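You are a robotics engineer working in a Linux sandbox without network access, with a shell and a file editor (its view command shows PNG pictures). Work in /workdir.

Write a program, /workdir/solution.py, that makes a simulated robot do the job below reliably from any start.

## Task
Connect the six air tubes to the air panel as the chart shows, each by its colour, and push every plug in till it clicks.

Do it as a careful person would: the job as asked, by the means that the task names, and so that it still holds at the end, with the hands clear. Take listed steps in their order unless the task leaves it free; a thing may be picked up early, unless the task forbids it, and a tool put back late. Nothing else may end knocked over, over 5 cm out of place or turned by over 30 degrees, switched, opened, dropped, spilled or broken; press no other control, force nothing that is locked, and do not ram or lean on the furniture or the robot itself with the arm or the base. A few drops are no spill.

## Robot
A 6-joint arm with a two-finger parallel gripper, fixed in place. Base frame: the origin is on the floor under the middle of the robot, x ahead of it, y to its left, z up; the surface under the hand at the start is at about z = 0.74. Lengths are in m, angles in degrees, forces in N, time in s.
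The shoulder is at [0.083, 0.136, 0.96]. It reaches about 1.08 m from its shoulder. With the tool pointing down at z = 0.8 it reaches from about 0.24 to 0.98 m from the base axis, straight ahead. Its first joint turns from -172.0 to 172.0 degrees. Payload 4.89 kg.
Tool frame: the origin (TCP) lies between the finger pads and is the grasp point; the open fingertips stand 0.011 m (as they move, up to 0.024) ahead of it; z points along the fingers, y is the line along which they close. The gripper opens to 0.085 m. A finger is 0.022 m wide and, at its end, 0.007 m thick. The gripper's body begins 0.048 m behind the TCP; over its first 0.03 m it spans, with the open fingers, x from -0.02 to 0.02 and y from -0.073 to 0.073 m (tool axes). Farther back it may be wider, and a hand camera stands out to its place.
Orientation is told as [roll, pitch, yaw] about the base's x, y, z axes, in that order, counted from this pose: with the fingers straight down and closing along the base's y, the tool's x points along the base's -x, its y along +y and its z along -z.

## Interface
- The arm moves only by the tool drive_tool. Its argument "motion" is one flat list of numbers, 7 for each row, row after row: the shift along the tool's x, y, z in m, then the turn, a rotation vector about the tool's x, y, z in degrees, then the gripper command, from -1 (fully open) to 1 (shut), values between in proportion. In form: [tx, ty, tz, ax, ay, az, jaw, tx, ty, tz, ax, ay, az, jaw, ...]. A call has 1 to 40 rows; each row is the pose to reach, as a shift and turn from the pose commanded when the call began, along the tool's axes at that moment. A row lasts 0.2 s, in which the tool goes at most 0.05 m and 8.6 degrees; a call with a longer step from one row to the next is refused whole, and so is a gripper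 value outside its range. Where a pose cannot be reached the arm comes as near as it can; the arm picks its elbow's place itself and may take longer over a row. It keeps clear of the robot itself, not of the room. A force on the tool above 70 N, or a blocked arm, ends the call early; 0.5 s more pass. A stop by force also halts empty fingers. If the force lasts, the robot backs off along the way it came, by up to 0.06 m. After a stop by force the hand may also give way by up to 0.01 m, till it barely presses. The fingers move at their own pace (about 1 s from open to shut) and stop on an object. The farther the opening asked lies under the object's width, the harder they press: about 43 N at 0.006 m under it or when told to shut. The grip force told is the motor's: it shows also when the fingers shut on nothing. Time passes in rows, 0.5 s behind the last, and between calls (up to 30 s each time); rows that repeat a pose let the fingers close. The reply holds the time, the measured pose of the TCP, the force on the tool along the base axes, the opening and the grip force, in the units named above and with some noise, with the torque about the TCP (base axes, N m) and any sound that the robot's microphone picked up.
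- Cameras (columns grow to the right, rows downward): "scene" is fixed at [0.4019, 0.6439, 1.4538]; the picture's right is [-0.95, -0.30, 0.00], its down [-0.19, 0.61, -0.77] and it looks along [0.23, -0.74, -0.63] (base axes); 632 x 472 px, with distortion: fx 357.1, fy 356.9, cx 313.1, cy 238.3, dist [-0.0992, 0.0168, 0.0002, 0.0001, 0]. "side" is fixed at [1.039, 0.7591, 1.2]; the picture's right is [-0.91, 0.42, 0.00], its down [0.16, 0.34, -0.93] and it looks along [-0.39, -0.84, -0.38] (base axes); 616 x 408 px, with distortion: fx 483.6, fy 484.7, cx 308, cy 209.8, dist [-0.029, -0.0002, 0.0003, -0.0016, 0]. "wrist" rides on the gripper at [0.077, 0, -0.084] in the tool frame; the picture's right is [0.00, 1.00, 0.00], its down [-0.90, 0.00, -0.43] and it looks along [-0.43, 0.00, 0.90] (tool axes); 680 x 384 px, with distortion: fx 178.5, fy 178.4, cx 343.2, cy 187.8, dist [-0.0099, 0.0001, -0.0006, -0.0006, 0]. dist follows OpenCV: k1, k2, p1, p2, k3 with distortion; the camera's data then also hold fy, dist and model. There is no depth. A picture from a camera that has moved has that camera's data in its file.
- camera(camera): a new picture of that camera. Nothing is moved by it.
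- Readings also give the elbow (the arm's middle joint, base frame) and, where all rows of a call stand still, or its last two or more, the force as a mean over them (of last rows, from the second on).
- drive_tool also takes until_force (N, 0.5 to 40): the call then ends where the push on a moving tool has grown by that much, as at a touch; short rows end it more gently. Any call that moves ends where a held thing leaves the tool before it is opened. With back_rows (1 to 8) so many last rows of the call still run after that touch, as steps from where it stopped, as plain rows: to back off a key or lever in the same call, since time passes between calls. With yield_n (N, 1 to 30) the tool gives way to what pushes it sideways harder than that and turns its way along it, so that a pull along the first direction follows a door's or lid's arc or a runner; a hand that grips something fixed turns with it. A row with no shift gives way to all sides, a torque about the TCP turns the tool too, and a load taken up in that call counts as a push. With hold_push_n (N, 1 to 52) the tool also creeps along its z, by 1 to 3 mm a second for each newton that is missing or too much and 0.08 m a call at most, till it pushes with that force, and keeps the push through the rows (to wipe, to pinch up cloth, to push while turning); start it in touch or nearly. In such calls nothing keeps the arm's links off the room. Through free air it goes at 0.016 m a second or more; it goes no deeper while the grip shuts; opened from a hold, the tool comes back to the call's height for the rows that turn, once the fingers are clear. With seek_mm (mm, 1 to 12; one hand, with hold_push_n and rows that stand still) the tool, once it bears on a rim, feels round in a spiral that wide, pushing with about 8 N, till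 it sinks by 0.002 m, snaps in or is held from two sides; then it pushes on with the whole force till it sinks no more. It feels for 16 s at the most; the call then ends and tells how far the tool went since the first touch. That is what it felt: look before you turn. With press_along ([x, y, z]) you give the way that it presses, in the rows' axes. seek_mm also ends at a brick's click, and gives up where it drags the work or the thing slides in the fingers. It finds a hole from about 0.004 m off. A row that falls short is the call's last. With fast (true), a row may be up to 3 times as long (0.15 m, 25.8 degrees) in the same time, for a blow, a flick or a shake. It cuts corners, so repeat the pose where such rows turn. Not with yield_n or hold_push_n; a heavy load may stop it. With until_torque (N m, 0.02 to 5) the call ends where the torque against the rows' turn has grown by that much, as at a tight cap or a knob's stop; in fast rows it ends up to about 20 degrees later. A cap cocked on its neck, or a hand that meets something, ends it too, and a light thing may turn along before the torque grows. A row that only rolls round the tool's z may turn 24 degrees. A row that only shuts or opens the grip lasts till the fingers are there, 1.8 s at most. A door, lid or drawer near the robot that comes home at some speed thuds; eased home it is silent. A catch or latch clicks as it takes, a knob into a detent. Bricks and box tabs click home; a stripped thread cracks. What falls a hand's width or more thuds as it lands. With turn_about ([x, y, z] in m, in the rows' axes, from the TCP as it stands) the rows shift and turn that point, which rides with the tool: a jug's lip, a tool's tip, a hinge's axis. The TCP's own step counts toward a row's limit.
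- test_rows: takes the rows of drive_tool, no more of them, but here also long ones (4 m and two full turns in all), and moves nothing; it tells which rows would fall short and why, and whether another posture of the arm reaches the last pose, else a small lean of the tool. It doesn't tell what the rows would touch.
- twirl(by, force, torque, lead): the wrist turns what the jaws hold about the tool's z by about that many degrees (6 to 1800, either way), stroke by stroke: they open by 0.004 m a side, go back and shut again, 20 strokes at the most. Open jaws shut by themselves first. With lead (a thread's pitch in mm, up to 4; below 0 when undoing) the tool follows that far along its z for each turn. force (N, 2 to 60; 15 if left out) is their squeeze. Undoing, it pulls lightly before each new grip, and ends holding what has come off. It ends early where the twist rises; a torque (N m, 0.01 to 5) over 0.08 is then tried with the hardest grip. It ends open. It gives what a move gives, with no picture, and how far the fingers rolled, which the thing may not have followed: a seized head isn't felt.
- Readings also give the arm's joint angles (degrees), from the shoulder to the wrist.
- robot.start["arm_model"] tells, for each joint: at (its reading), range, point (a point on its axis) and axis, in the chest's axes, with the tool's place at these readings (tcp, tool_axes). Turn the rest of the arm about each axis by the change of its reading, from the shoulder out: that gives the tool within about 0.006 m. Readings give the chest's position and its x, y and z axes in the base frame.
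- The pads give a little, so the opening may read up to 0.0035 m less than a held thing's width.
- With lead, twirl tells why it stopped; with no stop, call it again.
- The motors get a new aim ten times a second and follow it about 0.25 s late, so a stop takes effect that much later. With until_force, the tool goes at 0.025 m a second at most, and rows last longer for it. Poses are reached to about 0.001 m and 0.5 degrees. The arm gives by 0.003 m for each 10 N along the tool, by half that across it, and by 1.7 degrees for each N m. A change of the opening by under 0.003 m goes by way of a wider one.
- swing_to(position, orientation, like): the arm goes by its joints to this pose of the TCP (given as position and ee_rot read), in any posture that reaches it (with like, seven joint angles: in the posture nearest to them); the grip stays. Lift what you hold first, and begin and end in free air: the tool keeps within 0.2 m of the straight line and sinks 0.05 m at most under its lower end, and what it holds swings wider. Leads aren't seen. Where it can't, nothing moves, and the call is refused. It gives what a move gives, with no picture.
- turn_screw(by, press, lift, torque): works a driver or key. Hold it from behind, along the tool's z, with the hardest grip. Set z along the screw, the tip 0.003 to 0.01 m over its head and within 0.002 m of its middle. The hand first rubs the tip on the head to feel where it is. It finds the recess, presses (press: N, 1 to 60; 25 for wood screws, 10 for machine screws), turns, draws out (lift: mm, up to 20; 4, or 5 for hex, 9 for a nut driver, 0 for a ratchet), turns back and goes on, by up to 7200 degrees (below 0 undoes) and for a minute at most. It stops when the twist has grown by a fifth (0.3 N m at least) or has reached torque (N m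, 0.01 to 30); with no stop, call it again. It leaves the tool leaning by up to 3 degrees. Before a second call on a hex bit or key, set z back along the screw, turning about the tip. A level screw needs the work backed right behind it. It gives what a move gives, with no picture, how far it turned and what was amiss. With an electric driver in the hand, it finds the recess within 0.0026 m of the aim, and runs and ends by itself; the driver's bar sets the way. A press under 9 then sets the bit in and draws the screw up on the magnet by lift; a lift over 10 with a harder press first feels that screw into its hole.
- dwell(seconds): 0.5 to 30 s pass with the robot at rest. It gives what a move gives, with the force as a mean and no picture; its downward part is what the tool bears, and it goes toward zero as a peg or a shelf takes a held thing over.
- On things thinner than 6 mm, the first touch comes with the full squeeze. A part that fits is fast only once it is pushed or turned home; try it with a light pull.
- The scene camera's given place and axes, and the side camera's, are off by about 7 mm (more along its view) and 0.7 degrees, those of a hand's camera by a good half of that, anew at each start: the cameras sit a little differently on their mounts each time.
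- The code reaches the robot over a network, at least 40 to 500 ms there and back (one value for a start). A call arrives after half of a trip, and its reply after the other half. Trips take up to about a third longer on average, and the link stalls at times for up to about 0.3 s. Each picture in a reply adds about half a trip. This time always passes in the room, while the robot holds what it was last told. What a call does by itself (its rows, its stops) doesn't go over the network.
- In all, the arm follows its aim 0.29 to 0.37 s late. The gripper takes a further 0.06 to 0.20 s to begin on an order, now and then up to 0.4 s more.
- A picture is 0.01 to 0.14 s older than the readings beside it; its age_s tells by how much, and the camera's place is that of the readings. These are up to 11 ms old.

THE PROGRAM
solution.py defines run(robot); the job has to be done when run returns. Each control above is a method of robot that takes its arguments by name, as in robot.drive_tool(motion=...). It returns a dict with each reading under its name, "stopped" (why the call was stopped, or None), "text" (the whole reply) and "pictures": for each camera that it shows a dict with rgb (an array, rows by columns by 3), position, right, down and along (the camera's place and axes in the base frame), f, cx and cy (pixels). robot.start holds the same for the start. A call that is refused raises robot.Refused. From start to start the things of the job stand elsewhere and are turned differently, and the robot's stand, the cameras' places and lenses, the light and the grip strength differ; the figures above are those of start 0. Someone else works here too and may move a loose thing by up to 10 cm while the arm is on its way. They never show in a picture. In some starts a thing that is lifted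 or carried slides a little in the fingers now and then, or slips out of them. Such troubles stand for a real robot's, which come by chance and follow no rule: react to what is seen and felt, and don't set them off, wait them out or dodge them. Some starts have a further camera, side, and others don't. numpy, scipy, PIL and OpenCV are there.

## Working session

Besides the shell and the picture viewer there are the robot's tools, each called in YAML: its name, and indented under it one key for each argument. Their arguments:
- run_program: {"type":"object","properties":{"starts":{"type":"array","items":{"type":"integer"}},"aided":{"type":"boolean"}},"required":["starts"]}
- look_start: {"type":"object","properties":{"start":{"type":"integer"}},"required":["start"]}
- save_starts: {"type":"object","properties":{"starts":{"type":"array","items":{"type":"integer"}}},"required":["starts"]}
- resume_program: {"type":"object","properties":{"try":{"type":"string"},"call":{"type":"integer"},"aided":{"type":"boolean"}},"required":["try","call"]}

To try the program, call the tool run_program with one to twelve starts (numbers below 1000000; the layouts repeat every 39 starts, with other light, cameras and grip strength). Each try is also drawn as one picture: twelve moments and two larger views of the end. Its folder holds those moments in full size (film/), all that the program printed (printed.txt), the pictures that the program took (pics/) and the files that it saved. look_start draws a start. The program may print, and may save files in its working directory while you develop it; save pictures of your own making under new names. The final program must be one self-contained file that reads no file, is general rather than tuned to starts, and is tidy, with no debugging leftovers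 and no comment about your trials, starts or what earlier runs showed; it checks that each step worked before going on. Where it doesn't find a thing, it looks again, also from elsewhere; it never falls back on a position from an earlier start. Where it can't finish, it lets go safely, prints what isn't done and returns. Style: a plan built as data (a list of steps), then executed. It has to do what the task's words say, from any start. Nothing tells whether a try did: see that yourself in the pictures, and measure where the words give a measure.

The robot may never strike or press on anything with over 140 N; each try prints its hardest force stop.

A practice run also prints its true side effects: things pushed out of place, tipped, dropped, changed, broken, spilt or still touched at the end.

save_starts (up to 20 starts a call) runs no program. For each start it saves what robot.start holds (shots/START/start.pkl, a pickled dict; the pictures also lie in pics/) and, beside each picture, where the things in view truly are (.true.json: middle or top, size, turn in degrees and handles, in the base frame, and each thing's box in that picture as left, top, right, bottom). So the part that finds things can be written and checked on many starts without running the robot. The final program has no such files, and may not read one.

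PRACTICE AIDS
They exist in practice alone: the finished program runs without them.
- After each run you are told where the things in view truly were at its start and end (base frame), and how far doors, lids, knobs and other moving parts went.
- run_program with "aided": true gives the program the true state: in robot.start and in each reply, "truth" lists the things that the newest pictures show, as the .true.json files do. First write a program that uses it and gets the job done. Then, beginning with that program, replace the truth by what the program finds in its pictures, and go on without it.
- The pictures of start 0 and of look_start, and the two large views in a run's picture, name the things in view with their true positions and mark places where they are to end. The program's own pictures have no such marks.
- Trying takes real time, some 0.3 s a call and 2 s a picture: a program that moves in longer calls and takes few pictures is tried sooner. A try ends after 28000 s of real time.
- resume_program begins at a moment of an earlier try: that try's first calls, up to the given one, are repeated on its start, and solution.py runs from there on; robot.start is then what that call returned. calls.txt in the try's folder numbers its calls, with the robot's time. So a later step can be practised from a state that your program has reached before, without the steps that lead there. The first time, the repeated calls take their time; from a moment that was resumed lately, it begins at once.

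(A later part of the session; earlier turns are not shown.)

```bash
cd /workdir && sed -n 480,960p solution.py
```

```text
        dim = np.maximum(dim, cv2.morphologyEx(least, cv2.MORPH_OPEN, disc(2.4 * sleeve)))
        ceiling = 255 / table.max()
        full = np.maximum(np.minimum(1.45 * dim, ceiling), dim + 0.1)
        matt = cv2.morphologyEx(most, cv2.MORPH_OPEN, disc(0.4 * sleeve))
        maps = {
            "red": ramp((r - np.maximum(g, b)) / (most + 0.3), 0.12, 0.38),
            "green": ramp((g - np.maximum(r, b)) / (most + 0.3), 0.06, 0.24),
            "blue": ramp(np.minimum(b - r, 4 * (b - g)) / (most + 0.3), 0.15, 0.45),
            "yellow": ramp(np.minimum(np.minimum(r, g) - b, 3 * (g - 0.55 * r)) / (most + 0.3), 0.12, 0.36),
            "white": ramp((least - dim) / (full - dim), 0.1, 0.7) * ramp(least / (most + 0.01), 0.7, 0.82),
            "black": ramp(matt / light, 0.75, 0.45) * ramp(most - least, 0.3, 0.15),
        }
        self.maps = np.dstack([np.uint8(maps[colour] * self.open) for colour in COLOURS])
        # Where the table is burnt out, a white tube may lie unseen, but no other.
        self.glare = self.open * ((least > ceiling - 0.06) & (maps["white"] < 0.4))
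        self.empty = np.uint8((self.maps.max(-1) < 64) & (self.open > self.glare))

    def layer(self, colour):
        """This colour's map, that of what may cover it, and where the gripper hides nothing."""
        if colour not in self.layers:
            k = COLOURS.index(colour)
            cover = np.maximum(np.delete(self.maps, k, -1).max(-1), self.glare * (colour == "white"))
            self.layers[colour] = np.dstack([self.maps[..., k], cover, self.open])
        return self.layers[colour]

    def overlooks(self, point):
        """Whether the camera has the table, or the shade below its edge, behind this point."""
        return self.panel.local(point)[1] < TABLE_DEPTH or self.panel.local(self.view.origin)[1] > 0.2


def plug_pattern():
    """Spots on and round a plug's outline: along, across (mm), the radius that lengthens them
    in a slanting view, and a weight that is positive where the plug's colour has to be."""
    spots = [(s, t, 0, 1.0) for s in (-10, -3.5, 3.5, 10) for t in (-6, -4, 0, 4, 6)]
    spots += [(s, t, 0, -1.0) for s in (-10, -3.5, 3.5, 10) for t in (-10, -8, 8, 10)]
    for end in (-1, 1):
        spots += [(12 * end, t, 5.4 * end, 1.0) for t in (-4.5, 4.5)]
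        spots += [(s * end, t, 5.4 * end, -1.0) for s in (14, 16) for t in (-4.5, 4.5)]
    spots += [(s, 0, 7, -1.0) for s in (16, 21)] + [(s, 0, 3, -2.0) for s in (30, 35, 40)] + [(-16, 0, -6, -1.0)]
    spots += [(-s, t, -5, 1.2) for s in (22, 27, 32) for t in (-1.5, 1.5)]
    spots += [(-s, t, -5, -0.7) for s in (22, 27, 32) for t in (-6, 6)]
    along, across, bulge, weight = np.array(spots, np.float32).T
    weight = np.where(weight > 0, weight / weight[weight > 0].sum(), weight / -weight[weight < 0].sum())
    return along / 1000, across / 1000, bulge / 1000, weight


PLUG_PATTERN = plug_pattern()


def best_sights(sights, point, count=6):
    """The nearest sights that show this point."""
    showing = [sight for sight in sights if sight.overlooks(point) and sight.view.pick(sight.open, point[None])[0]]
    return sorted(showing, key=lambda sight: np.linalg.norm(sight.view.origin - point))[:count]


def plug_fit(sights, colour, centres, axes):
    """How well plugs at these places fit the pictures (about 1 for a clear plug, 0 for nothing there)."""
    along, across, bulge, weight = PLUG_PATTERN
    centres, axes = centres.astype(np.float32), axes.astype(np.float32)
    total, trust, count = (np.zeros(len(centres)) for _ in range(3))
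    for sight in sights:
        ray = centres - sight.view.origin.astype(np.float32)
        distance = np.linalg.norm(ray, axis=1)
        side = np.cross(axes, ray / distance[:, None])
        sine = np.maximum(np.linalg.norm(side, axis=1), 0.2)
        stretch = along + bulge * np.sqrt(np.maximum(1 / sine ** 2 - 1, 0))[:, None]
        points = centres[:, None] + stretch[..., None] * axes[:, None]
        points += across[:, None] * (side / sine[:, None])[:, None]
        own, other, seen = np.moveaxis(sight.view.sample(sight.layer(colour), points) / np.float32(255), -1, 0)
        own = own + 0.35 * other * (1 - own) * (weight > 0)
        visible = ramp(seen.mean(1), 0.85, 1.0) * ramp(sine, 0.35, 0.55)
        share = visible * (sine / distance) ** 2
        total, trust, count = total + share * (own @ weight), trust + share, count + visible
    return total / (trust + 1e-9) * ramp(count, 0, 1.5) / CLEAR_FIT[colour]


def unlikely(panel, centres, axes):
    """What to take off the fit of these plugs: a little if they don't lie flat, much if they cut into the table."""
    afloat = np.hypot((centres[:, 2] - panel.table_z - SLEEVE_RADIUS) / 0.006, axes[:, 2] / 0.25)
    sunk = 0.0
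    for along, radius in ((TIP_END, 0.003), (0.013, SLEEVE_RADIUS), (-0.013, SLEEVE_RADIUS), (-0.03, TUBE_RADIUS)):
        _, front, height = panel.local(centres + along * axes).T
        sunk = np.maximum(sunk, (radius - height) * (front < TABLE_DEPTH - 0.006))
    return 0.02 * np.minimum(afloat, 1) + 0.4 * ramp(sunk, 0.0015, 0.012)


def refine_plug(sights, panel, plug, reach=0.004, swing=0.25):
    """The best fitting plug near this one."""
    random = np.random.default_rng(0)
    centre, axis = plug.centre, plug.axis
    sights = best_sights(sights, centre)
    for scale in 0.72 ** np.arange(9):
        centres = centre + reach * scale * random.normal(size=(160, 3))
        axes = unit(axis + swing * scale * random.normal(size=(160, 3)))
        centres[0], axes[0] = centre, axis
        value = plug_fit(sights, plug.colour, centres, axes) - unlikely(panel, centres, axes)
        best = np.argsort(-value)[:10]
        centre, axis = centres[best].mean(0), unit(axes[best].mean(0))
    return Piece(plug.colour, centre, axis, plug_fit(sights, plug.colour, centre[None], axis[None])[0])


def carve(sights, panel, points):
    """For each colour, those of the points at which every picture shows it, or another tube before it."""
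    middle = points.mean(0)
    sights = sorted((sight for sight in sights if sight.overlooks(middle)),
                    key=lambda sight: np.linalg.norm(sight.view.origin - middle))
    for sight in sights:
        points = points[sight.view.pick(sight.empty, points) == 0]
    count, glare, votes = np.zeros(len(points)), np.zeros(len(points)), np.zeros((len(points), len(COLOURS)))
    for sight in sights:
        count += sight.view.pick(sight.open, points) > 0
        glare += sight.view.pick(sight.glare, points) > 0
        votes += sight.view.pick(sight.maps, points) > 100
    needed = np.maximum(3, (count - glare) * (0.6 + 0.2 * ramp(points[:, 2] - panel.table_z, 0.02, 0.05)))
    return [points[(own >= needed) & ((glare == 0) | (colour == "white"))] for colour, own in zip(COLOURS, votes.T)]


def supported(panel, cloud, gap):
    """The cloud without specks and without the parts that rest on nothing."""
    if not len(cloud):
        return cloud
    tree = cKDTree(cloud)
    _, part = connected_components(tree.sparse_distance_matrix(tree, gap, output_type="coo_matrix"))
    left, front, height = panel.local(cloud).T
    in_line = (abs(height - PORT_HEIGHT) < 0.004) & (abs(left[:, None] - ROW).min(1) < 0.004)
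    on_table = (height < 0.018) & (front < TABLE_DEPTH - 0.008)
    resting = np.bincount(part, on_table | (in_line & (abs(front - 0.04) < 0.008))) > 0
    return cloud[(resting & (np.bincount(part) >= 12))[part]]


def spread_spots(cloud, spacing, most):
    """The points of a cloud that have most others round them, apart from each other."""
    if not len(cloud):
        return []
    crowd = cKDTree(cloud).query_ball_point(cloud, SLEEVE_RADIUS + 0.001, return_length=True)
    spots = []
    while crowd.max() > 0 and len(spots) < most:
        spots.append(cloud[crowd.argmax()])
        crowd[np.linalg.norm(cloud - spots[-1], axis=1) < spacing] = 0
    return spots


class Scene:
    """The tubes as a set of pictures shows them: a cloud of lattice points for each colour."""

    def __init__(self, sights, panel, lefts, fronts, cell, whole):
        self.sights, self.panel, self.voxel, self.found = sights, panel, 1.25 * cell ** 3, {}
        lefts, fronts = np.arange(*lefts, cell), np.arange(max(fronts[0], 0.006), fronts[1], cell)
        zones = [(fronts[fronts < TABLE_DEPTH], np.arange(0.001, 0.08, 1.25 * cell)),
                 (fronts[fronts >= TABLE_DEPTH], np.arange(-0.075, 0.05, 1.25 * cell))]
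        lattices = (panel.point(*np.meshgrid(lefts[first:first + 25], *zone))
                    for zone in zones if len(zone[0]) for first in range(0, len(lefts), 25))
        blocks = [carve(sights, panel, lattice.reshape(-1, 3).astype(np.float32)) for lattice in lattices]
        clouds = [np.concatenate(parts).astype(float) for parts in zip(*blocks)]
        self.clouds = {colour: supported(panel, cloud, 0.009) if whole else cloud
                       for colour, cloud in zip(COLOURS, clouds)}

    def others(self, colour):
        """All other tubes; the dark side of the table top, which looks like a black one, is left out."""
        clouds = dict(self.clouds)
        _, front, height = self.panel.local(clouds["black"]).T
        clouds["black"] = clouds["black"][(abs(front - TABLE_DEPTH - 0.004) > 0.012) | (height > 0.016)]
        return np.concatenate([cloud for name, cloud in clouds.items() if name != colour])

    def plugs(self, colour):
        """The plugs of this colour that aren't in a port, the best seen first."""
        if colour not in self.found:
            yaw, pitch = np.radians(np.mgrid[0:360:12, -54:55:18].reshape(2, -1))
            axes = np.tile(np.c_[np.cos(yaw) * np.cos(pitch), np.sin(yaw) * np.cos(pitch), np.sin(pitch)], (3, 1))
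            slides = np.repeat([-0.005, 0, 0.005], len(yaw))[:, None] * axes
            guesses = []
            for spot in spread_spots(self.clouds[colour], 0.02, 12):
                value = plug_fit(best_sights(self.sights, spot, 4), colour, spot + slides, axes)
                value -= 0.05 * abs(axes[:, 2]) + 0.5 * unlikely(self.panel, spot + slides, axes)
                best = value.argmax()
                guesses.append(Piece(colour, spot + slides[best], axes[best], value[best]))
            guesses = sorted((guess for guess in guesses if not self.at_port(guess)), key=lambda guess: -guess.fit)
            found = [refine_plug(self.sights, self.panel, guess) for guess in guesses[:4] if guess.fit > 0.35]
            self.found[colour] = plugs = []
            for plug in sorted(found, key=lambda plug: -plug.fit):
                apart = all(np.linalg.norm(plug.centre - other.centre) > 0.03 for other in plugs)
                if plug.fit > 0.6 and apart and not self.at_port(plug):
                    plugs.append(plug)
        return self.found[colour]

    def at_port(self, plug):
        left, front, height = self.panel.local(plug.centre)
        return front < 0.012 or (front < 0.03 and 0.022 < height < 0.07 and abs(ROW - left).min() < 0.015)

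    def stretches(self, colour):
        """Short straight stretches of this tube; their axes point either way along it."""
        cloud, found = self.clouds[colour], []
        for spot in spread_spots(cloud, 0.012, 60):
            near = cloud[np.linalg.norm((cloud - spot) * (1, 1, 0.7), axis=1) < 0.018]
            if len(near) >= 12:
                sizes, axes = np.linalg.eigh(np.cov((near * (1, 1, 0.5)).T))
                if sizes[2] > max(5 * sizes[1], 0.008 ** 2):
                    found.append(Piece(colour, near.mean(0), unit(axes[:, 2] * (1, 1, 2)), 1.0))
        return found

    @cached_property
    def levels(self):
        """Each tube's height at the points of its cloud; nan where that is too thin to tell."""
        return {colour: np.array([cloud[column, 2].mean() if len(column) >= 8 else np.nan
                                  for column in cKDTree(cloud[:, :2]).query_ball_point(cloud[:, :2], 0.005)])
                for colour, cloud in self.clouds.items() if len(cloud)}

    def lying_on(self, lower, upper, by=0.003):
        """The points of the upper tube that lie over the lower one, higher by so much at least."""
        below, above = self.clouds[lower], self.clouds[upper]
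        if not (len(below) and len(above)):
            return above[:0]
        gap, nearest = cKDTree(below[:, :2]).query(above[:, :2])
        rise = self.levels[upper] - self.levels[lower][nearest]
        return above[(gap < 0.006) & (rise > by)]

    def hangs(self, colour):
        """How far this tube sticks out over the table's front edge."""
        return np.percentile(self.panel.local(self.clouds[colour])[:, 1], 96) - TABLE_DEPTH

    def room_ahead(self, piece):
        """How far this piece can go the way it points before it meets a tube that lies higher."""
        ahead, aside, over = frame_of(piece) @ (self.others(piece.colour) - piece.centre).T
        return ahead[(ahead > 0) & (abs(aside) < 0.02) & (over > 0.01)].min(initial=1.0)

    def in_port(self, colour, port):
        """How surely (0 to 1) a tube of this colour comes about straight out of this port."""
        front = np.r_[0.01:0.024:0.003, 0.036:0.056:0.003]
        aside, up = np.array(list(product((-0.06, 0, 0.06), (-0.003, 0, 0.004)))).T[..., None]
        points = self.panel.point(PORTS[port] + aside * front, front, PORT_HEIGHT + up)
        shown = []
        for sight in best_sights(self.sights, points[4, 0]):
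            own, _, seen = np.moveaxis(sight.view.sample(sight.layer(colour), points), -1, 0)
            if seen.min() == 255:
                shown.append(ramp(own / 255, 0.1, 0.5).mean(1).max())
        return float(np.mean(shown)) if shown else 0.5


def sight_from(arm, panel, position, angles):
    view = arm.look_from(position, angles)
    return Sight(view, panel, arm.position, arm.axes)


def survey(arm, panel, shift):
    """The whole table before the panel, from a row of places at its edge and one over the ports;
    `shift` moves the two rows against each other."""
    stations = [(left, 0.2, 0.185, -4, 0) for left in np.linspace(0.38, -0.42, 5) + shift]
    stations += [(left, 0.03, 0.166, 0, -90) for left in np.linspace(-0.45, 0.35, 5) - shift]
    here = panel.local(arm.position)[0]
    first = int(np.argmin([abs(left - here) for left, *_ in stations[:5]]))
    arm.opening = LOOK_OPENING
    sights = [sight_from(arm, panel, panel.point(left, front, height), (0, pitch, panel.yaw + turn))
              for left, front, height, pitch, turn in stations[first:] + stations[:first]]
    return Scene(sights, panel, (-0.6, 0.5), (0.0, 0.38), 0.0025, whole=True)


def inspect(arm, panel, spot, turn):
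    """What lies round this spot, from four near places with the tool turned so far from facing the panel."""
    left, front, height = panel.local(spot)
    yaw = panel.yaw + (turn if front < TABLE_DEPTH - 0.02 else 0)
    arm.opening, sights = LOOK_OPENING, []
    for along, across in ((-0.02, 0.085), (0.11, 0.0), (-0.02, -0.085), (-0.005, 0.0)):
        place = panel.local(spot + along * heading(yaw) + across * heading(yaw + 90))
        place = panel.point(place[0], max(place[1], 0.025), max(0.115 if front < TABLE_DEPTH else 0.09, height + 0.075))
        sights.append(sight_from(arm, panel, place, (0, 0, yaw)))
    return Scene(sights, panel, (left - 0.05, left + 0.05), (front - 0.05, front + 0.05), 0.0015, whole=False)


# ---------------------------------------------------------------- taking hold

FINGER_END = 0.0236  # from the TCP to the tips of nearly shut fingers
CARRY_HEIGHT = 0.075
SNAG_FORCE = 6.0  # well under the pull that takes a plug out of its port

# A way to take a piece: its radius, the (opening, slide along it) to choose from,
# where it then lies in tool axes, and the widths that the shut fingers may read.
Grip = namedtuple("Grip", "radius choices hold widths")
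SLEEVE_GRIP = Grip(SLEEVE_RADIUS, ((0.022, 0), *product([0.0185], (0, 0.004, -0.004, 0.009, -0.009))),
                   (-0.005, 0.0, 0.0175), (0.011, 0.0165))
TUBE_GRIP = Grip(TUBE_RADIUS, ((0.02, 0), (0.014, 0)), (0.0, 0.0, 0.014), (0.003, 0.0165))
# Roll about the piece, lean along it and twist against it (degrees), from the best to the worst.
TILTS = [(0, 0, 0), (10, 0, 0), (-10, 0, 0), (0, -12, 0), (0, 0, 10), (0, 0, -10), (10, -12, 0), (-10, -12, 0),
         (14, 0, 0), (-14, 0, 0), (18, 0, 0), (-18, 0, 0), (0, -22, 0), (28, 0, 0), (-28, 0, 0), (12, -22, 0),
         (-12, -22, 0), (0, 0, 20), (0, 0, -20)]

# `turn` is the piece's heading from facing the panel; the tool's is `flip` (0 or half a turn) more.
Grasp = namedtuple("Grasp", "cost piece grip position angles opening hold lean turn flip")
# To make room round a piece, the fingertips bear on what lies under `position` and draw it `by` so much.
Rake = namedtuple("Rake", "cost piece position angles by")
RAKE_OPENING = 0.003


def hand_angles(yaw, pitch=0.0, roll=0.0, lean=0.0, outer=Rotation.identity()):
    """The tool's angles round a piece of that yaw and pitch; `outer` turns both once more."""
    turn = outer * Rotation.from_euler("xyz", (roll, pitch, yaw), degrees=True)
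    angles = (turn * Rotation.from_euler("y", lean, degrees=True)).as_euler("xyz", degrees=True)
    return wrap(angles, np.array([0.0, 0.0, yaw]))


def hand_points(opening):
    """Points on the outside of the gripper and its camera, in tool axes; the first nine are at the tips."""
    half = opening / 2
    sections = [(FINGER_END, 0.011, half + 0.007), (-0.012, 0.012, half + 0.018), (-0.03, 0.018, half + 0.036),
                (-0.05, 0.02, 0.065), (-0.08, 0.04, 0.068), (-0.14, 0.05, 0.05), (-0.2, 0.06, 0.06)]
    points = [(i * x, j * y, z) for z, x, y in sections for i in (-1, 0, 1) for j in (-1, 0, 1)]
    points += [(x, y, z) for x in (0.05, 0.105) for y in (-0.045, 0.045) for z in (-0.06, -0.11)]
    return np.array(points + [(-0.085, y, z) for y in (-0.03, 0.03) for z in (-0.07, -0.13)])


def clear_of_panel(panel, position, angles, opening):
    left, front, height = panel.local(position + hand_points(opening) @ tool_axes(angles).T).T
    base = (abs(left) < 0.365) & (front < 0.006) & (height < 0.012)
    blocks = (abs(left) < 0.345) & (front < 0.004) & (height < 0.062)
    knobs = (abs(abs(left) - 0.3) < 0.035) & (front < -0.015) & (height < 0.088)
    chart = (abs(left) < 0.33) & (front < -0.09) & (height < 0.3)
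    return not (base | blocks | knobs | chart).any()


def settled(panel, piece, radius):
    """The piece's middle and pitch, mended by what the table allows."""
    pitch, (left, front, height) = -np.degrees(np.arcsin(piece.axis[2])), panel.local(piece.centre)
    if front < TABLE_DEPTH - 0.005:
        if height < radius + 0.0015 and abs(pitch) < 3.5:
            return panel.point(left, front, radius), 0.0
        height = max(height, radius + 0.012 * abs(piece.axis[2]) - 0.0005)
    return panel.point(left, front, height), pitch


def plan_grasp(arm, scene, piece, grip, turns, flip=0):
    """The best way to take this piece, with its heading counted as one of these turns, or None."""
    panel, grasps = scene.panel, []
    centre, pitch = settled(panel, piece, grip.radius)
    others = scene.others(piece.colour)
    others = others[np.linalg.norm(others - centre, axis=1) < 0.08]
    for turn, (roll, lean, twist) in product(turns, TILTS):
        angles = hand_angles(panel.yaw + turn + twist + flip, -pitch if flip else pitch, roll, lean)
        axes = tool_axes(angles)
        for opening, slide in grip.choices:
            opening += 0.0004 * abs(twist)
            hold = np.add(grip.hold, (slide, 0, 0))
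            _, front, height = panel.local(centre + (hand_points(opening)[:9] - hold) @ axes.T).T
            lowest = height[front < TABLE_DEPTH + 0.003 - 0.35 * height].min(initial=1)
            hold[2] += max(0, (0.0003 - lowest) / -axes[2, 2])
            position = centre - axes @ hold
            x, y, z = ((others - position) @ axes).T
            hit = (abs(x) < 0.012) & (abs(y) < opening / 2 + 0.007 + 0.4 * np.maximum(-z, 0)) & (z < FINGER_END - 0.002)
            cost = np.sum(np.minimum(FINGER_END - z[hit], 0.012)) * scene.voxel * 2e9
            cost += 0.06 * (abs(roll) + abs(lean)) + 0.15 * abs(twist) + 0.15 * (opening < 0.019) + (slide / 0.006) ** 2
            cost += 400 * max(0, hold[2] - 0.0175)
            if hold[2] < FINGER_END - 0.0018:
                grasps.append(Grasp(cost, piece, grip, position, angles, opening, hold, lean, turn + twist, flip))
    for grasp in sorted(grasps, key=lambda grasp: grasp.cost):
        pose = grasp.position, grasp.angles
        if clear_of_panel(panel, *pose, grasp.opening) and arm.reaches(*pose):
            return grasp
    return None


def plan_rake(arm, scene, piece):
    """A way to set the fingertips on a stretch that lies too near the panel to be gripped, or None."""
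    panel = scene.panel
    left, front, height = panel.local(piece.centre)
    angles = np.array([0, -12, panel.yaw])
    position = panel.point(left, max(front, 0.016), 0.0) - FINGER_END * tool_axes(angles)[:, 2]
    if front > 0.024 or height > 0.012 or not arm.reaches(position, angles):
        return None
    aside, before, _ = panel.local(scene.others(piece.colour)).T
    cost = 3 + 0.1 * np.sum((abs(aside - left) < 0.026) & (before < 0.08)) + 1000 * max(0, 0.016 - front)
    return Rake(cost, piece, position, angles, -0.055 * panel.inward)


def plan_draw(arm, scene, plug):
    """A way to push a plug on lengthwise over the table, or None. The fingertips go behind its nut,
    or on its sleeve if another tube lies there."""
    panel, others = scene.panel, scene.others(plug.colour)
    left, front, height = panel.local(plug.centre)
    goal = np.clip(panel.local(plug.centre + 0.06 * plug.axis)[:2], (-0.5, 0.04), (0.41, max(front, 0.23)))
    by = panel.point(*goal, height) - plug.centre
    ahead, aside, over = frame_of(plug) @ (others - plug.centre).T
    crossed = np.any((abs(ahead + 0.032) < 0.013) & (abs(aside) < 0.009) & (over > -0.002))
    position = panel.point(left, front, FINGER_END) - (0.004 if crossed else 0.032) * frame_of(plug)[0]
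    angles = np.array([0, 0, panel.yaw + wrap(2 * (yaw_of(plug.axis) - panel.yaw)) / 2])
    if height > 0.012 or by @ plug.axis < 0.035:
        return None
    for spot in (position, position + by):
        if not (clear_of_panel(panel, spot, angles, RAKE_OPENING) and arm.reaches(spot, angles)):
            return None
    loops = np.sum((abs(ahead - 0.015) < 0.06) & (abs(aside) < 0.02) & (over > 0.013))
    return Rake(min(0.1 * loops, 10) + crossed, plug, position, angles, by)


def rake(arm, way):
    """Presses the fingertips on what lies there and draws it over the table."""
    arm.opening = RAKE_OPENING
    arm.move(way.position + 0.1 * UP + 0.5 * way.by, way.angles, step=0.03)
    arm.move(way.position + 0.045 * UP, way.angles, step=0.005, until_force=SNAG_FORCE)
    arm.move(way.position, way.angles, step=0.002, until_force=4)
    if arm.position[2] > way.position[2] + 0.019:
        raise Trouble(f"the way down to the {way.piece.colour} tube is barred")
    arm.shift(-0.001 * UP)
    arm.shift(way.by, step=0.004, until_force=8)
    arm.shift(0.02 * UP)


def check_held(arm, grasp):
    if not grasp.grip.widths[0] < arm.width < grasp.grip.widths[1]:
        raise Trouble(f"the fingers, {1000 * arm.width:.0f} mm apart, don't hold the {grasp.piece.colour} tube")


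def pick(arm, panel, grasp):
    """Takes the piece; the grasp that is returned tells where it lies in the fingers."""
    position, angles, down = grasp.position, grasp.angles, tool_axes(grasp.angles)[:, 2]
    arm.opening = grasp.opening
    over = position - 0.02 * down + 0.04 * UP
    arm.follow([(np.r_[over[:2], max(over[2], panel.table_z + 0.115)], angles), (over, angles)], step=0.03, rest=2)
    arm.move(position - 0.02 * down, angles, step=0.005, until_force=SNAG_FORCE, rest=2)
    if np.linalg.norm(position - 0.02 * down - arm.position) > 0.006:
        raise Trouble(f"the way down to the {grasp.piece.colour} tube is barred")
    arm.move(position, angles, step=0.002, until_force=8, rest=2)
    hold = grasp.hold + (position - arm.position) @ arm.axes * (1, 0, 1) + (0, 0, 0.001)
    if hold[2] > FINGER_END + 0.002 * (grasp.grip is TUBE_GRIP):
        raise Trouble(f"the fingers don't get round the {grasp.piece.colour} tube")
    arm.grip(0.0)
    check_held(arm, grasp)
    return grasp._replace(hold=hold)


# ---------------------------------------------------------------- carrying

def tube_length(colour):
    left, right = CHART[colour]
    return PORTS[left] - PORTS[right] + 0.24


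def held_place(arm, panel, grasp):
    return panel.local(arm.position + arm.axes @ grasp.hold)


def air_pose(arm, panel, grasp, place, turn, pitch=0):
    """The tool's pose with the held piece at this place. Where the arm can't take it, the wrist turns
    less far, the fingers point outward, or the piece stays nearer."""
    point, yaw = panel.point(*place), turn + grasp.flip
    yaws = [yaw] + [np.sign(yaw) * limit for limit in (190, 175, 160, 145) if limit < abs(yaw)]
    for _ in range(20):
        for tilt, yaw in product(range(0, 31 if place[2] < 0.15 else 51, 10), yaws):
            outer = Rotation.from_rotvec(-tilt * heading(yaw_of(point) + 90), degrees=True)
            angles = hand_angles(panel.yaw + yaw, -pitch if grasp.flip else pitch, 0, grasp.lean, outer)
            position = point - tool_axes(angles) @ grasp.hold
            if arm.reaches(position, angles):
                return position, angles
        point = handier(point)
    raise Trouble(f"the {grasp.piece.colour} tube can't be carried that way")


def level_angles(arm, panel, grasp, place, turn):
    """The tool's angles with the held piece level at this place, rolled as far as the arm needs."""
    for roll in (0, 8, -8, 16, -16, 24, -24, 30):
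        angles = hand_angles(panel.yaw + turn, roll=roll, lean=grasp.lean)
        if arm.reaches(panel.point(*place) - tool_axes(angles) @ grasp.hold, angles):
            return angles
    return None


def carry(arm, panel, grasp, path, gently=False, rest=1):
    """Takes the held piece through a list of (place, turn[, pitch]); `gently` ends it where the tube is caught."""
    options = {"until_force": SNAG_FORCE} if gently else {}
    poses = [air_pose(arm, panel, grasp, *point) for point in path]
    while not arm.follow(poses, step=0.015, turn=6, rest=rest, **options):
        check_held(arm, grasp)
        if "force" in arm.stopped:
            raise Caught(f"the {grasp.piece.colour} tube is caught")
        gaps = [np.linalg.norm(position - arm.position) for position, _ in poses]
        if len(poses) == 1:
            break
        poses = poses[min(int(np.argmin(gaps)) + 1, len(poses) - 1):]
    check_held(arm, grasp)


def lift_out(arm, scene, grasp, length):
    """Draws this length of tube out from among the others: first lengthwise, then ever more steeply up.
    An end near the table's edge is steered inward, since another tube may ride on it."""
```

```bash
cd /workdir && sed -n 960,1422p solution.py
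```

```text
    An end near the table's edge is steered inward, since another tube may ride on it."""
    panel, room = scene.panel, np.clip(scene.room_ahead(grasp.piece) - 0.04, -0.03, 0.05)
    left, front, height = held_place(arm, panel, grasp)
    ahead, along = heading(grasp.turn)[:2]
    lane = np.clip(np.median(panel.local(scene.clouds[grasp.piece.colour])[:, 1]), 0.12, 0.17)
    skew, path = np.clip(wrap(2 * grasp.turn - 180) / 2, -25, 25) * (front > lane), []
    for onward, rise, pitch, share in ((min(room, 0), 0.012, 0, 0), (room, 0.065, -15, 0.5),
                                       (0.1, 0.12, -30, 1), (0.12, 0.2, -40, 1)):
        place = np.clip((left + onward * along, front - onward * ahead),
                        (-0.46, min(front + rise, 0.05)), (0.42, max(front, 0.2)))
        place[1] -= share * max(place[1] - lane, 0)
        path.append(((*place, max(height, 0.0) + rise), grasp.turn - share * skew, pitch))
    path.append(((left - 0.1 * along, 0.5 * min(front, lane) + 0.06, length + 0.03), grasp.turn - skew))
    carry(arm, panel, grasp, [point for point in path if point[0][2] <= length + 0.03], gently=True)


def lay_out(arm, panel, grasp, length, head, turn):
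    """Lays the hanging tube down in a straight line, on top of the others, till the held end is over `head`."""
    ahead, along = heading(turn)[:2]
    way = np.array([along, -ahead])
    carry(arm, panel, grasp, [((*(head - (length - 0.03) * way), length + 0.03), turn)], rest=5)
    carry(arm, panel, grasp, [((*(head - share * way), 0.09 + share), turn) for share in (0.5 * length, 0.02)]
          + [((*head, CARRY_HEIGHT), turn)])


def clearest(scene, colour, places):
    """Which of these places (one or more points: left, front) has least of other tubes round it;
    early ones are preferred."""
    others = scene.panel.local(scene.others(colour))[:, :2]
    crowd = [ramp(cKDTree(np.reshape(place, (-1, 2))).query(others)[0], 0.04, 0.015).sum() for place in places]
    return int(np.argmin(np.add(crowd, 2 * np.arange(len(places)))))


def set_down(arm, panel, grasp):
    """Lowers the held piece till it rests on something."""
    height = held_place(arm, panel, grasp)[2]
    tips = (arm.position + hand_points(LOOK_OPENING)[:9] @ arm.axes.T)[:, 2].min() - panel.table_z
    arm.shift(-min(height - grasp.grip.radius, tips - 0.002) * UP, step=0.005, until_force=3)


def let_go(arm, panel):
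    """Opens the fingers and takes them up, clear of the tubes."""
    arm.grip(max(0.02, arm.opening, min(arm.width + 0.004, 0.03)))
    arm.move(arm.position - 0.03 * arm.axes[:, 2], step=0.01, rest=0)
    left, front, height = panel.local(arm.position)
    arm.move(arm.within_reach(panel.point(left, max(front, 0.04), max(height, 0.15)), arm.angles), rest=0)


# ---------------------------------------------------------------- plugging in

def push(arm, panel):
    """Feels for the hole and pushes; True if the plug clicks."""
    mark = len(arm.sounds)
    arm.drive([(arm.position, arm.angles)] * 3, hold_push_n=18, seek_mm=6,
              press_along=[float(v) for v in panel.inward @ arm.axes])
    arm.shift(0.00015 * arm.force, rest=2)
    return arm.heard("snap", mark) > 0


def take_at_port(arm, panel, colour, port, front):
    """Grips the plug that stands in this port squarely by its sleeve."""
    plug = Piece(colour, panel.point(PORTS[port], front, PORT_HEIGHT), panel.inward, 1.0)
    grasp = Grasp(0.0, plug, SLEEVE_GRIP, None, None, 0.019, np.array(SLEEVE_GRIP.hold), 0, 0, 0)
    angles = level_angles(arm, panel, grasp, (PORTS[port], SEATED - 0.004, PORT_HEIGHT), 0)
    if angles is None:
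        raise Trouble(f"{port} is out of reach")
    arm.grip(grasp.opening)
    arm.move(plug.centre - tool_axes(angles) @ grasp.hold, angles, step=0.003, until_force=SNAG_FORCE, rest=2)
    arm.grip(0.0)
    check_held(arm, grasp)
    return grasp


def insert(arm, panel, grasp, port):
    """Pushes the held plug into the port; one that sticks half way is gripped anew, in line with the bore."""
    left = PORTS[port]
    for off in (0.0, 0.004, -0.004):
        angles = level_angles(arm, panel, grasp, (left, SEATED - 0.004, PORT_HEIGHT), 0)
        if angles is None:
            raise Trouble(f"{port} is out of reach")
        position = panel.point(left, TIP_END + 0.009, PORT_HEIGHT + off) - tool_axes(angles) @ grasp.hold
        arm.move(position, angles, step=0.005, until_force=SNAG_FORCE, rest=2)
        if np.linalg.norm(arm.position - position) > 0.005:
            raise Trouble(f"the way to {port} is barred")
        arm.move(position, angles, rest=2)
        check_held(arm, grasp)
        if push(arm, panel):
            return
        check_held(arm, grasp)
        front = held_place(arm, panel, grasp)[1]
        if SEATED - 0.006 < front < TIP_END - 0.004:
            grasp = take_at_port(arm, panel, grasp.piece.colour, port, max(front, SEATED))
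            if push(arm, panel):
                return
        arm.shift(-0.02 * panel.inward, step=0.005)
    raise Trouble(f"the plug doesn't click into {port}")


def holds_fast(arm, panel):
    """Whether the held plug stays in its port under a light pull."""
    start = arm.position
    arm.shift(-0.005 * panel.inward, step=0.0005, until_force=5)
    fast = "force" in arm.stopped
    arm.move(start, step=0.002, until_force=SNAG_FORCE)
    return fast


# ---------------------------------------------------------------- the job

# One plug to put in. `side` is 1 for the left port of its tube and -1 for the right one.
Step = namedtuple("Step", "colour port side")
# The short tubes spring straight, and the wrist can only bend them to the left from there.
# The long ones start at the left, so that their tails lie where the table is widest.
FIRST_SIDE = {"black": 1, "blue": 1, "green": 1, "yellow": 1, "red": -1, "white": -1}
MOST_TRIES, MOST_TRIES_PER_TUBE = 55, 14
PARTING_COST, RELAY_COST, FAILURE_COST, CROWDED = 7.0, 12.0, 10.0, 14.0
SURVEY_SHIFTS = (0.0, 0.04, -0.04, 0.02, -0.02)  # after so many failed tries in a row
SHORT = 0.38  # a tube up to this length springs about straight out of its first port


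def tail_left(colour, side):
    """Where along the panel a tube's free plug comes to lie when the other is in the port at this side."""
    return PORTS[CHART[colour][side < 0]] - side * (tube_length(colour) - 0.105)


def can_take(arm, panel, left, front, turn):
    """Whether the tool comes straight down on a plug that lies on the table here."""
    return arm.reaches(panel.point(left, front, 0.025), np.array([0, 0, panel.yaw + turn]))


def tube_steps(arm, panel, colour):
    """A tube's two steps; it starts at the right if its tail would otherwise lie too near the robot."""
    side = FIRST_SIDE[colour]
    if side > 0 and not all(can_take(arm, panel, tail_left(colour, side) - 0.02, front, -90) for front in (0.07, 0.22)):
        side = -1
    return [Step(colour, CHART[colour][s < 0], s) for s in (side, -side)]


def first_lay(scene, step):
    """Where and at what turn the held plug is once its tube is laid down. A short tube is laid as it
    will spring, so that it sweeps nothing off the table; a long one in a clear lane along the panel."""
    length, port, side = tube_length(step.colour), PORTS[step.port], step.side
    if length < SHORT:
        return np.array([port + 0.04 * side, 0.085]), side * np.degrees(np.arccos(0.245 / length))
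    tails = [(tail_left(step.colour, side), lane) for lane in (0.088, 0.07, 0.105, 0.055, 0.12, 0.135)]
    slant = np.degrees((0.14 - tails[clearest(scene, step.colour, tails)][1]) / (length - 0.03))
    return np.array([port + 0.05 * side, 0.14]), side * (90 + slant)


class Job:
    """What is done so far, and the ways to do the next step."""

    def __init__(self, arm, panel):
        self.arm, self.panel = arm, panel
        self.steps = {colour: tube_steps(arm, panel, colour) for colour in COLOURS}
        self.done, self.doubted, self.pulled, self.failures = set(), set(), set(), []
        self.tries, self.relays = dict.fromkeys(COLOURS, 0), dict.fromkeys(COLOURS, 0)
        self.hooks = {}  # for a begun tube that runs under a loop: how far from its port that is
        self.checked, self.held, self.troubles = len(arm.sounds), None, 0

    def open_steps(self, colour):
        return [step for step in self.steps[colour] if step not in self.done]

    def is_loose(self, colour):
        return len(self.open_steps(colour)) == 2

    def root(self, step):
        """The port of this step's tube at its other end."""
        return self.panel.port(CHART[step.colour][step.side > 0])

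    def review(self, scene):
        """Marks for a check by touch the plugs that aren't seen in their ports (all, if one was heard
        to come out and none is missed) and those that stand in a port without a click."""
        shown = {step: scene.in_port(step.colour, step.port) for steps in self.steps.values() for step in steps}
        missed = {step for step in self.done if shown[step] < 0.5}
        if self.arm.heard("pop", self.checked):
            self.doubted |= missed or self.done
        self.checked = len(self.arm.sounds)
        self.doubted |= missed - self.pulled
        self.done -= self.doubted
        self.doubted |= {step for step in shown if step not in self.done and shown[step] > 0.8}

    def ways(self, scene, step):
        """Ways that bring this step on, the best first: to take a plug, to free it, or to lay the tube anew."""
        found = []
        for plug in scene.plugs(step.colour)[:3]:
            doubt = 50 * max(0, 0.85 - plug.fit) + 30 * (step.colour in self.hooks) + self.hindrance(scene, plug)
            grasp = plan_grasp(self.arm, scene, plug, SLEEVE_GRIP, self.turns(plug, step))
            if grasp:
                found.append(grasp._replace(cost=min(grasp.cost, CROWDED) + self.failed_at(plug) + doubt))
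            if grasp is None or grasp.cost + self.failed_at(plug) > PARTING_COST:
                found += [way._replace(cost=way.cost + doubt) for way in self.partings(scene, plug)]
        if min([way.cost for way in found], default=np.inf) > RELAY_COST:
            found += [way._replace(cost=way.cost + self.hindrance(scene, way.piece))
                      for way in self.tube_ways(scene, step)]
        return sorted(found, key=lambda way: way.cost)

    def partings(self, scene, plug):
        """Ways to part this plug from one that lies tight against it; only a loose tube stays where it is drawn."""
        near = [other for colour in COLOURS if colour != plug.colour and self.open_steps(colour)
                for other in scene.plugs(colour) if np.linalg.norm(other.centre - plug.centre) < 0.032]
        draws = [plan_draw(self.arm, scene, piece) for piece in near + [plug]
                 if near and piece.fit > 0.75 and self.is_loose(piece.colour)]
        return [way._replace(piece=plug, cost=PARTING_COST + 3 * self.relays[plug.colour] + way.cost)
                for way in sorted(filter(None, draws), key=lambda way: way.cost)]

    def hindrance(self, scene, piece):
        """The cost of drawing a loose tube out by this piece: a loop may hold it down, and another loose
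        tube may be dragged off the table, slide off it, or ride up, the higher the nearer to the piece it lies."""
        if not self.is_loose(piece.colour):
            return 0.0
        panel, riding, looped, dragged = self.panel, 0.0, 0.0, 0.0
        for other in set(COLOURS) - {piece.colour}:
            cloud = scene.clouds[other]
            if not self.is_loose(other):
                over = cloud - piece.centre
                looped += ramp(np.linalg.norm(over[over[:, 2] > 0.01, :2], axis=1).min(initial=1.0), 0.07, 0.025)
                continue
            rider = scene.lying_on(piece.colour, other) - piece.centre
            gaps = np.linalg.norm(rider, axis=1)
            gaps = gaps[(gaps > 0.03) | (rider @ piece.axis < 0)]  # what lies on a plug's tip doesn't ride
            if len(gaps) >= 12:
                free = np.percentile(gaps, 35)
                sliding = 30 * ramp(len(gaps), 12, 30) * ramp(scene.hangs(other), 0.0, 0.04)
                rising = 40 * max(0.12, tube_length(piece.colour) - free) + 700 * max(0, 0.16 - free)
                riding = max(riding, sliding + rising)
            if len(crossing := scene.lying_on(piece.colour, other, by=-0.002)) >= 12:
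                pull = np.clip(max((piece.centre - crossing) @ panel.left, key=abs), -0.25, 0.25)
                dragged = max(dragged, panel.overhang(cloud + pull * panel.left) - panel.overhang(cloud))
        return riding + 4 * looped + 70 * dragged

    def turns(self, plug, step):
        """The wrist's turns to take this plug at; a tube that is in at one end has to bend the right way."""
        turn = yaw_of(plug.axis) - self.panel.yaw
        if self.is_loose(step.colour):
            return sorted({wrap(turn, 30), wrap(turn, -30)})
        return [wrap(turn, 100 * step.side)]

    def tube_ways(self, scene, step):
        """Grasps on the tube itself; the nearer to a free end, the better."""
        cloud, loose, rated = scene.clouds[step.colour], self.is_loose(step.colour), []
        if not len(cloud):
            return []
        root = np.median(cloud, axis=0) if loose else self.root(step)
        span = (0, np.inf) if loose else (0.1, max(self.hooks.get(step.colour, np.inf) - 0.025, 0.16))
        for piece in scene.stretches(step.colour):
            away = np.linalg.norm(piece.centre - root)
            if self.panel.local(piece.centre)[1] < TABLE_DEPTH - 0.012 and span[0] <= away < span[1]:
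                rated.append((away, piece._replace(axis=piece.axis * np.sign(piece.axis @ (piece.centre - root)))))
        farthest, found = max([away for away, _ in rated], default=0), []
        for away, piece in sorted(rated, key=lambda pair: -pair[0])[:20]:
            turn = yaw_of(piece.axis) - self.panel.yaw
            turn = wrap(turn, -60 if loose else 100 * step.side)
            flip = -180 * np.sign(turn) * (abs(turn) > 120)
            for way in filter(None, (plan_grasp(self.arm, scene, piece, TUBE_GRIP, [turn], flip),
                                     plan_rake(self.arm, scene, piece))):
                cost = RELAY_COST - 1 + 3 * self.relays[step.colour] + way.cost + 30 * (farthest - away)
                found.append(way._replace(cost=cost + self.failed_at(piece)))
        return found

    def failed_at(self, piece):
        """The cost of the tries that have failed at this piece."""
        return FAILURE_COST * sum(np.linalg.norm(piece.centre - spot) < 0.015 for spot in self.failures)

    def barred(self, scene, step):
        """Whether another tube lies where the plug has to go."""
        left, front, height = self.panel.local(scene.others(step.colour)).T
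        before = (abs(left - PORTS[step.port]) < 0.014) & (abs(front - 0.03) < 0.018) & (abs(height - 0.045) < 0.02)
        return before.sum() > 8

    def rank(self, scene, colour):
        """The lower, the sooner: tubes that hang off the table, those that loops would wall in, the outer ones."""
        steps = self.open_steps(colour)
        ways = self.ways(scene, steps[0])
        if not ways:
            return 100 + self.tries[colour]
        (_, near), (end, far) = np.percentile(self.panel.local(scene.clouds[colour])[:, :2], (12, 96), axis=0)
        hanging = max(ramp(scene.hangs(colour), 0.002, 0.022), ramp(end - TABLE_ENDS[1], -0.02, 0.0))
        urgency = max(24 * hanging, 16 * ramp(near, 0.065, 0.045), 8 * ramp(far, 0.2, 0.26))
        urgency += 10 * far + 4 * ramp(near, 0.045, 0.02) + 14 * ramp(scene.hangs(colour), 0.025, 0.045)
        delay = 20 * any(self.barred(scene, step) for step in steps) + 2 * self.tries[colour]
        return 0.6 * ways[0].cost - urgency * self.is_loose(colour) + delay + 0.4 * list(FIRST_SIDE).index(colour)

    def plan(self, scene):
        """The steps that are still to do, in the order that suits this scene: checks, a begun tube, the rest."""
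        colours = [c for c in COLOURS if self.open_steps(c) and self.tries[c] < MOST_TRIES_PER_TUBE]
        begun = [c for c in colours if not self.is_loose(c)
                 and self.tries[c] < (2 if self.barred(scene, self.open_steps(c)[0]) else 6)]
        rest = [c for c in colours if c not in begun]
        if not (begun or self.doubted):
            rest.sort(key=lambda colour: self.rank(scene, colour))
        steps = [step for colour in begun + rest for step in self.open_steps(colour)]
        return sorted(steps, key=lambda step: step not in self.doubted)

    def attempt(self, scene, step):
        """One try at a step; whatever comes of it, the hand ends empty and clear."""
        self.tries[step.colour] += 1
        self.held = way = None
        try:
            if step in self.doubted:
                self.press_home(step)
            elif (way := next(iter(self.ways(scene, step)), None)) is None:
                raise Trouble(f"no way is seen to take the {step.colour} tube")
            elif isinstance(way, Grasp) and way.grip is SLEEVE_GRIP:
                self.connect(scene, step, way)
            else:
                self.lay_anew(scene, step, way)
            self.troubles = 0
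        except Trouble as trouble:
            print(f"{step.port}: {trouble}")
            self.troubles += 1
            if way:
                self.failures.append(way.piece.centre)
                if isinstance(trouble, Caught) and not self.is_loose(step.colour):
                    self.note_hook(scene, step, way)
            if self.held and self.arm.width > self.held[0].grip.widths[0]:
                self.put_back(scene, *self.held)
        let_go(self.arm, self.panel)

    def note_hook(self, scene, step, grasp):
        """Notes where a begun tube that was caught may run under another."""
        reach = np.linalg.norm(grasp.piece.centre - self.root(step))
        over = np.concatenate([scene.lying_on(step.colour, other) for other in COLOURS if other != step.colour])
        away = np.linalg.norm(over - self.root(step), axis=1)
        away = away[(away > reach - 0.15) & (away < reach + 0.05)]
        if len(away) >= 12:
            self.hooks[step.colour] = np.percentile(away, 10)
        elif grasp.grip is SLEEVE_GRIP:
            self.hooks[step.colour] = reach - 0.05

    def take(self, grasp):
        """Picks the piece up and notes where it can go back to."""
        grasp = pick(self.arm, self.panel, grasp)
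        self.held = grasp, held_place(self.arm, self.panel, grasp)[:2], grasp.turn
        return grasp

    def put_back(self, scene, grasp, place, turn):
        """Sets the held piece down near this place, where it is easy to take again."""
        arm, panel = self.arm, self.panel
        shifts = [(0, 0), (0.03, 0), (-0.03, 0), (0, 0.03), (0, -0.03), (0.06, 0), (-0.06, 0)]
        places = [np.clip(place + shift, (-0.55, 0.07), (0.41, 0.22)) for shift in shifts]
        left, front, height = held_place(arm, panel, grasp)
        path = [((left, max(front, 0.06), max(height, CARRY_HEIGHT)), arm.angles[2] - panel.yaw - grasp.flip),
                ((*places[clearest(scene, grasp.piece.colour, places)], CARRY_HEIGHT), turn)]
        with suppress(Trouble):
            carry(arm, panel, grasp, path, gently=True)
        set_down(arm, panel, grasp)

    def connect(self, scene, step, grasp):
        """Takes a plug and puts it in. A tube's first plug draws it out and lays it on top of the others."""
        arm, panel, port, side = self.arm, self.panel, PORTS[step.port], step.side
        near = inspect(arm, panel, grasp.piece.centre, grasp.turn)
        plug = refine_plug(near.sights, panel, grasp.piece, 0.003, 0.15)
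        grasp = plan_grasp(arm, near, plug, SLEEVE_GRIP, self.turns(plug, step))
        if plug.fit < 0.7 or grasp is None:
            raise Trouble(f"the {step.colour} plug isn't there to be taken")
        partings = self.partings(scene, plug) if grasp.cost > PARTING_COST else []
        if partings and partings[0].cost < grasp.cost:
            self.lay_anew(scene, step, partings[0])
            return
        if grasp.cost > CROWDED + self.failed_at(plug):
            raise Trouble(f"other tubes crowd the {step.colour} plug")
        grasp = self.take(grasp)
        left, front, _ = held_place(arm, panel, grasp)
        if self.is_loose(step.colour):
            lift_out(arm, scene, grasp, tube_length(step.colour))
            lay_out(arm, panel, grasp, tube_length(step.colour), *first_lay(scene, step))
            self.held = grasp, np.array([port + 0.05 * side, 0.14]), 90 * side
            path = [((port + 0.04 * side, 0.085, CARRY_HEIGHT), 45 * side)]
        else:
            bow = 0.08 * side * ramp(abs(grasp.turn), 90, 180)
            path = [((left, max(front, 0.045), CARRY_HEIGHT), grasp.turn),
                    ((0.5 * (left + port) + bow, 0.5 * front + 0.04, CARRY_HEIGHT), 0.5 * grasp.turn)]
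        carry(arm, panel, grasp, path + [((port, 0.045, CARRY_HEIGHT), 0)], gently=True)
        insert(arm, panel, grasp, step.port)
        self.done.add(step)
        self.pulled.discard(step)
        self.hooks.pop(step.colour, None)
        self.tries[step.colour] = self.relays[step.colour] = 0

    def lay_anew(self, scene, step, way):
        """Moves a tube, where the fingers get at it, so that this step's plug lies free on the table."""
        self.relays[step.colour] += 1
        if isinstance(way, Rake):
            rake(self.arm, way)
            self.failures.append(way.position - FINGER_END * UP)  # counts only if the tube is still there
            return
        grasp = self.take(way)
        (self.lay_aside if self.is_loose(step.colour) else self.swing_round)(scene, step, grasp)
        self.hooks.pop(step.colour, None)
        set_down(self.arm, self.panel, grasp)

    def lay_aside(self, scene, step, grasp):
        """Draws a loose tube out and brings it over the clearest lane."""
        arm, panel, length = self.arm, self.panel, tube_length(step.colour)
        middle = np.median(scene.clouds[step.colour], axis=0)
        behind = min(length, 0.5 * length + np.linalg.norm(grasp.piece.centre - middle))
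        ends = product((-0.37, -0.42, -0.3, -0.2, -0.1), (0.13, 0.1, 0.16, 0.19, 0.215))
        ends = [end for end in ends if can_take(arm, panel, *end, -90)] + [(0.0, 0.19)]
        lanes = [np.linspace(end, np.add(end, (length, 0)), 20) for end in ends]
        head = np.add(ends[clearest(scene, step.colour, lanes)], (length - behind, 0))
        lift_out(arm, scene, grasp, behind)
        lay_out(arm, panel, grasp, behind, head, -90)

    def swing_round(self, scene, step, grasp):
        """Lifts a begun tube, drawing it back first if it is hooked, and bends it over a clear place."""
        arm, panel, side, length = self.arm, self.panel, step.side, tube_length(step.colour)
        left, front, height = held_place(arm, panel, grasp)
        root = panel.local(self.root(step))[0]
        reach = np.hypot(left - root, front)
        to_plug = [np.linalg.norm(plug.centre - grasp.piece.centre) for plug in scene.plugs(step.colour)
                   if plug.fit > 0.8 and panel.local(plug.centre)[1] < TABLE_DEPTH]
        held = max([reach] + [length - gap for gap in to_plug if gap < 0.16]) - 0.03
        bends = np.radians(np.roll([102, 110, 94, 85], 1 - self.relays[step.colour]))
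        radius = np.minimum(held / bends, 0.12)
        onward = np.c_[side * np.sin(bends), np.cos(bends)]
        heads = np.c_[root + side * radius * (1 - np.cos(bends)), 0.03 + radius * np.sin(bends)]
        heads += (held - radius * bends)[:, None] * onward
        best = clearest(scene, step.colour, heads + (length - 0.03 - held) * onward)
        turn, top = side * (180 - np.degrees(bends[best])), PORT_HEIGHT + 0.5 * reach
        path = [((left, 0.95 * front, 0.05), grasp.turn)]
        if step.colour in self.hooks:
            back = 0.35 * reach * heading(grasp.turn)
            path = [((left - back[1], max(front + back[0], 0.06), height + 0.05), grasp.turn, 15)]
        path += [((root + 0.65 * (left - root), 0.65 * front, top), grasp.turn, -30),
                 ((root + 0.76 * (heads[best, 0] - root), 0.76 * heads[best, 1], top), turn, -30),
                 ((*heads[best], CARRY_HEIGHT), turn, -20), ((*heads[best], 0.055), turn)]
        carry(arm, panel, grasp, path, gently=True)

    def press_home(self, step):
        """Pushes a plug that stands in its port with no click to vouch for it, and tries it with a pull."""
        arm, panel, port = self.arm, self.panel, PORTS[step.port]
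        self.doubted.remove(step)
        arm.opening = 0.019
        arm.follow([(panel.point(port, front, 0.115), (0, 0, panel.yaw)) for front in (0.06, 0.025)])
        grasp = take_at_port(arm, panel, step.colour, step.port, SEATED + 0.002)
        if not (push(arm, panel) or holds_fast(arm, panel)):
            self.held = grasp, np.array([port, 0.14]), 90 * step.side
            arm.shift(-0.02 * panel.inward, step=0.005)
            insert(arm, panel, grasp, step.port)
        self.done.add(step)
        self.pulled.add(step)
        self.tries[step.colour] -= 1


def run(robot):
    arm = Arm(robot)
    try:
        panel = find_panel(arm, [View(picture) for picture in robot.start["pictures"].values()])
    except Trouble as trouble:
        print(f"No tube is connected: {trouble}.")
        return
    job = Job(arm, panel)
    for _ in range(MOST_TRIES):
        scene = survey(arm, panel, SURVEY_SHIFTS[job.troubles % len(SURVEY_SHIFTS)])
        job.review(scene)
        plan = job.plan(scene)
        if not plan:
            break
        job.attempt(scene, plan[0])
    arm.move(panel.point(0, 0.2, 0.25), (0, 0, panel.yaw))
    missing = [f"{step.colour} to {step.port}" for colour in COLOURS for step in job.open_steps(colour)]
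    print("Not done: " + ", ".join(missing) + "." if missing else "All twelve plugs clicked in.")
```

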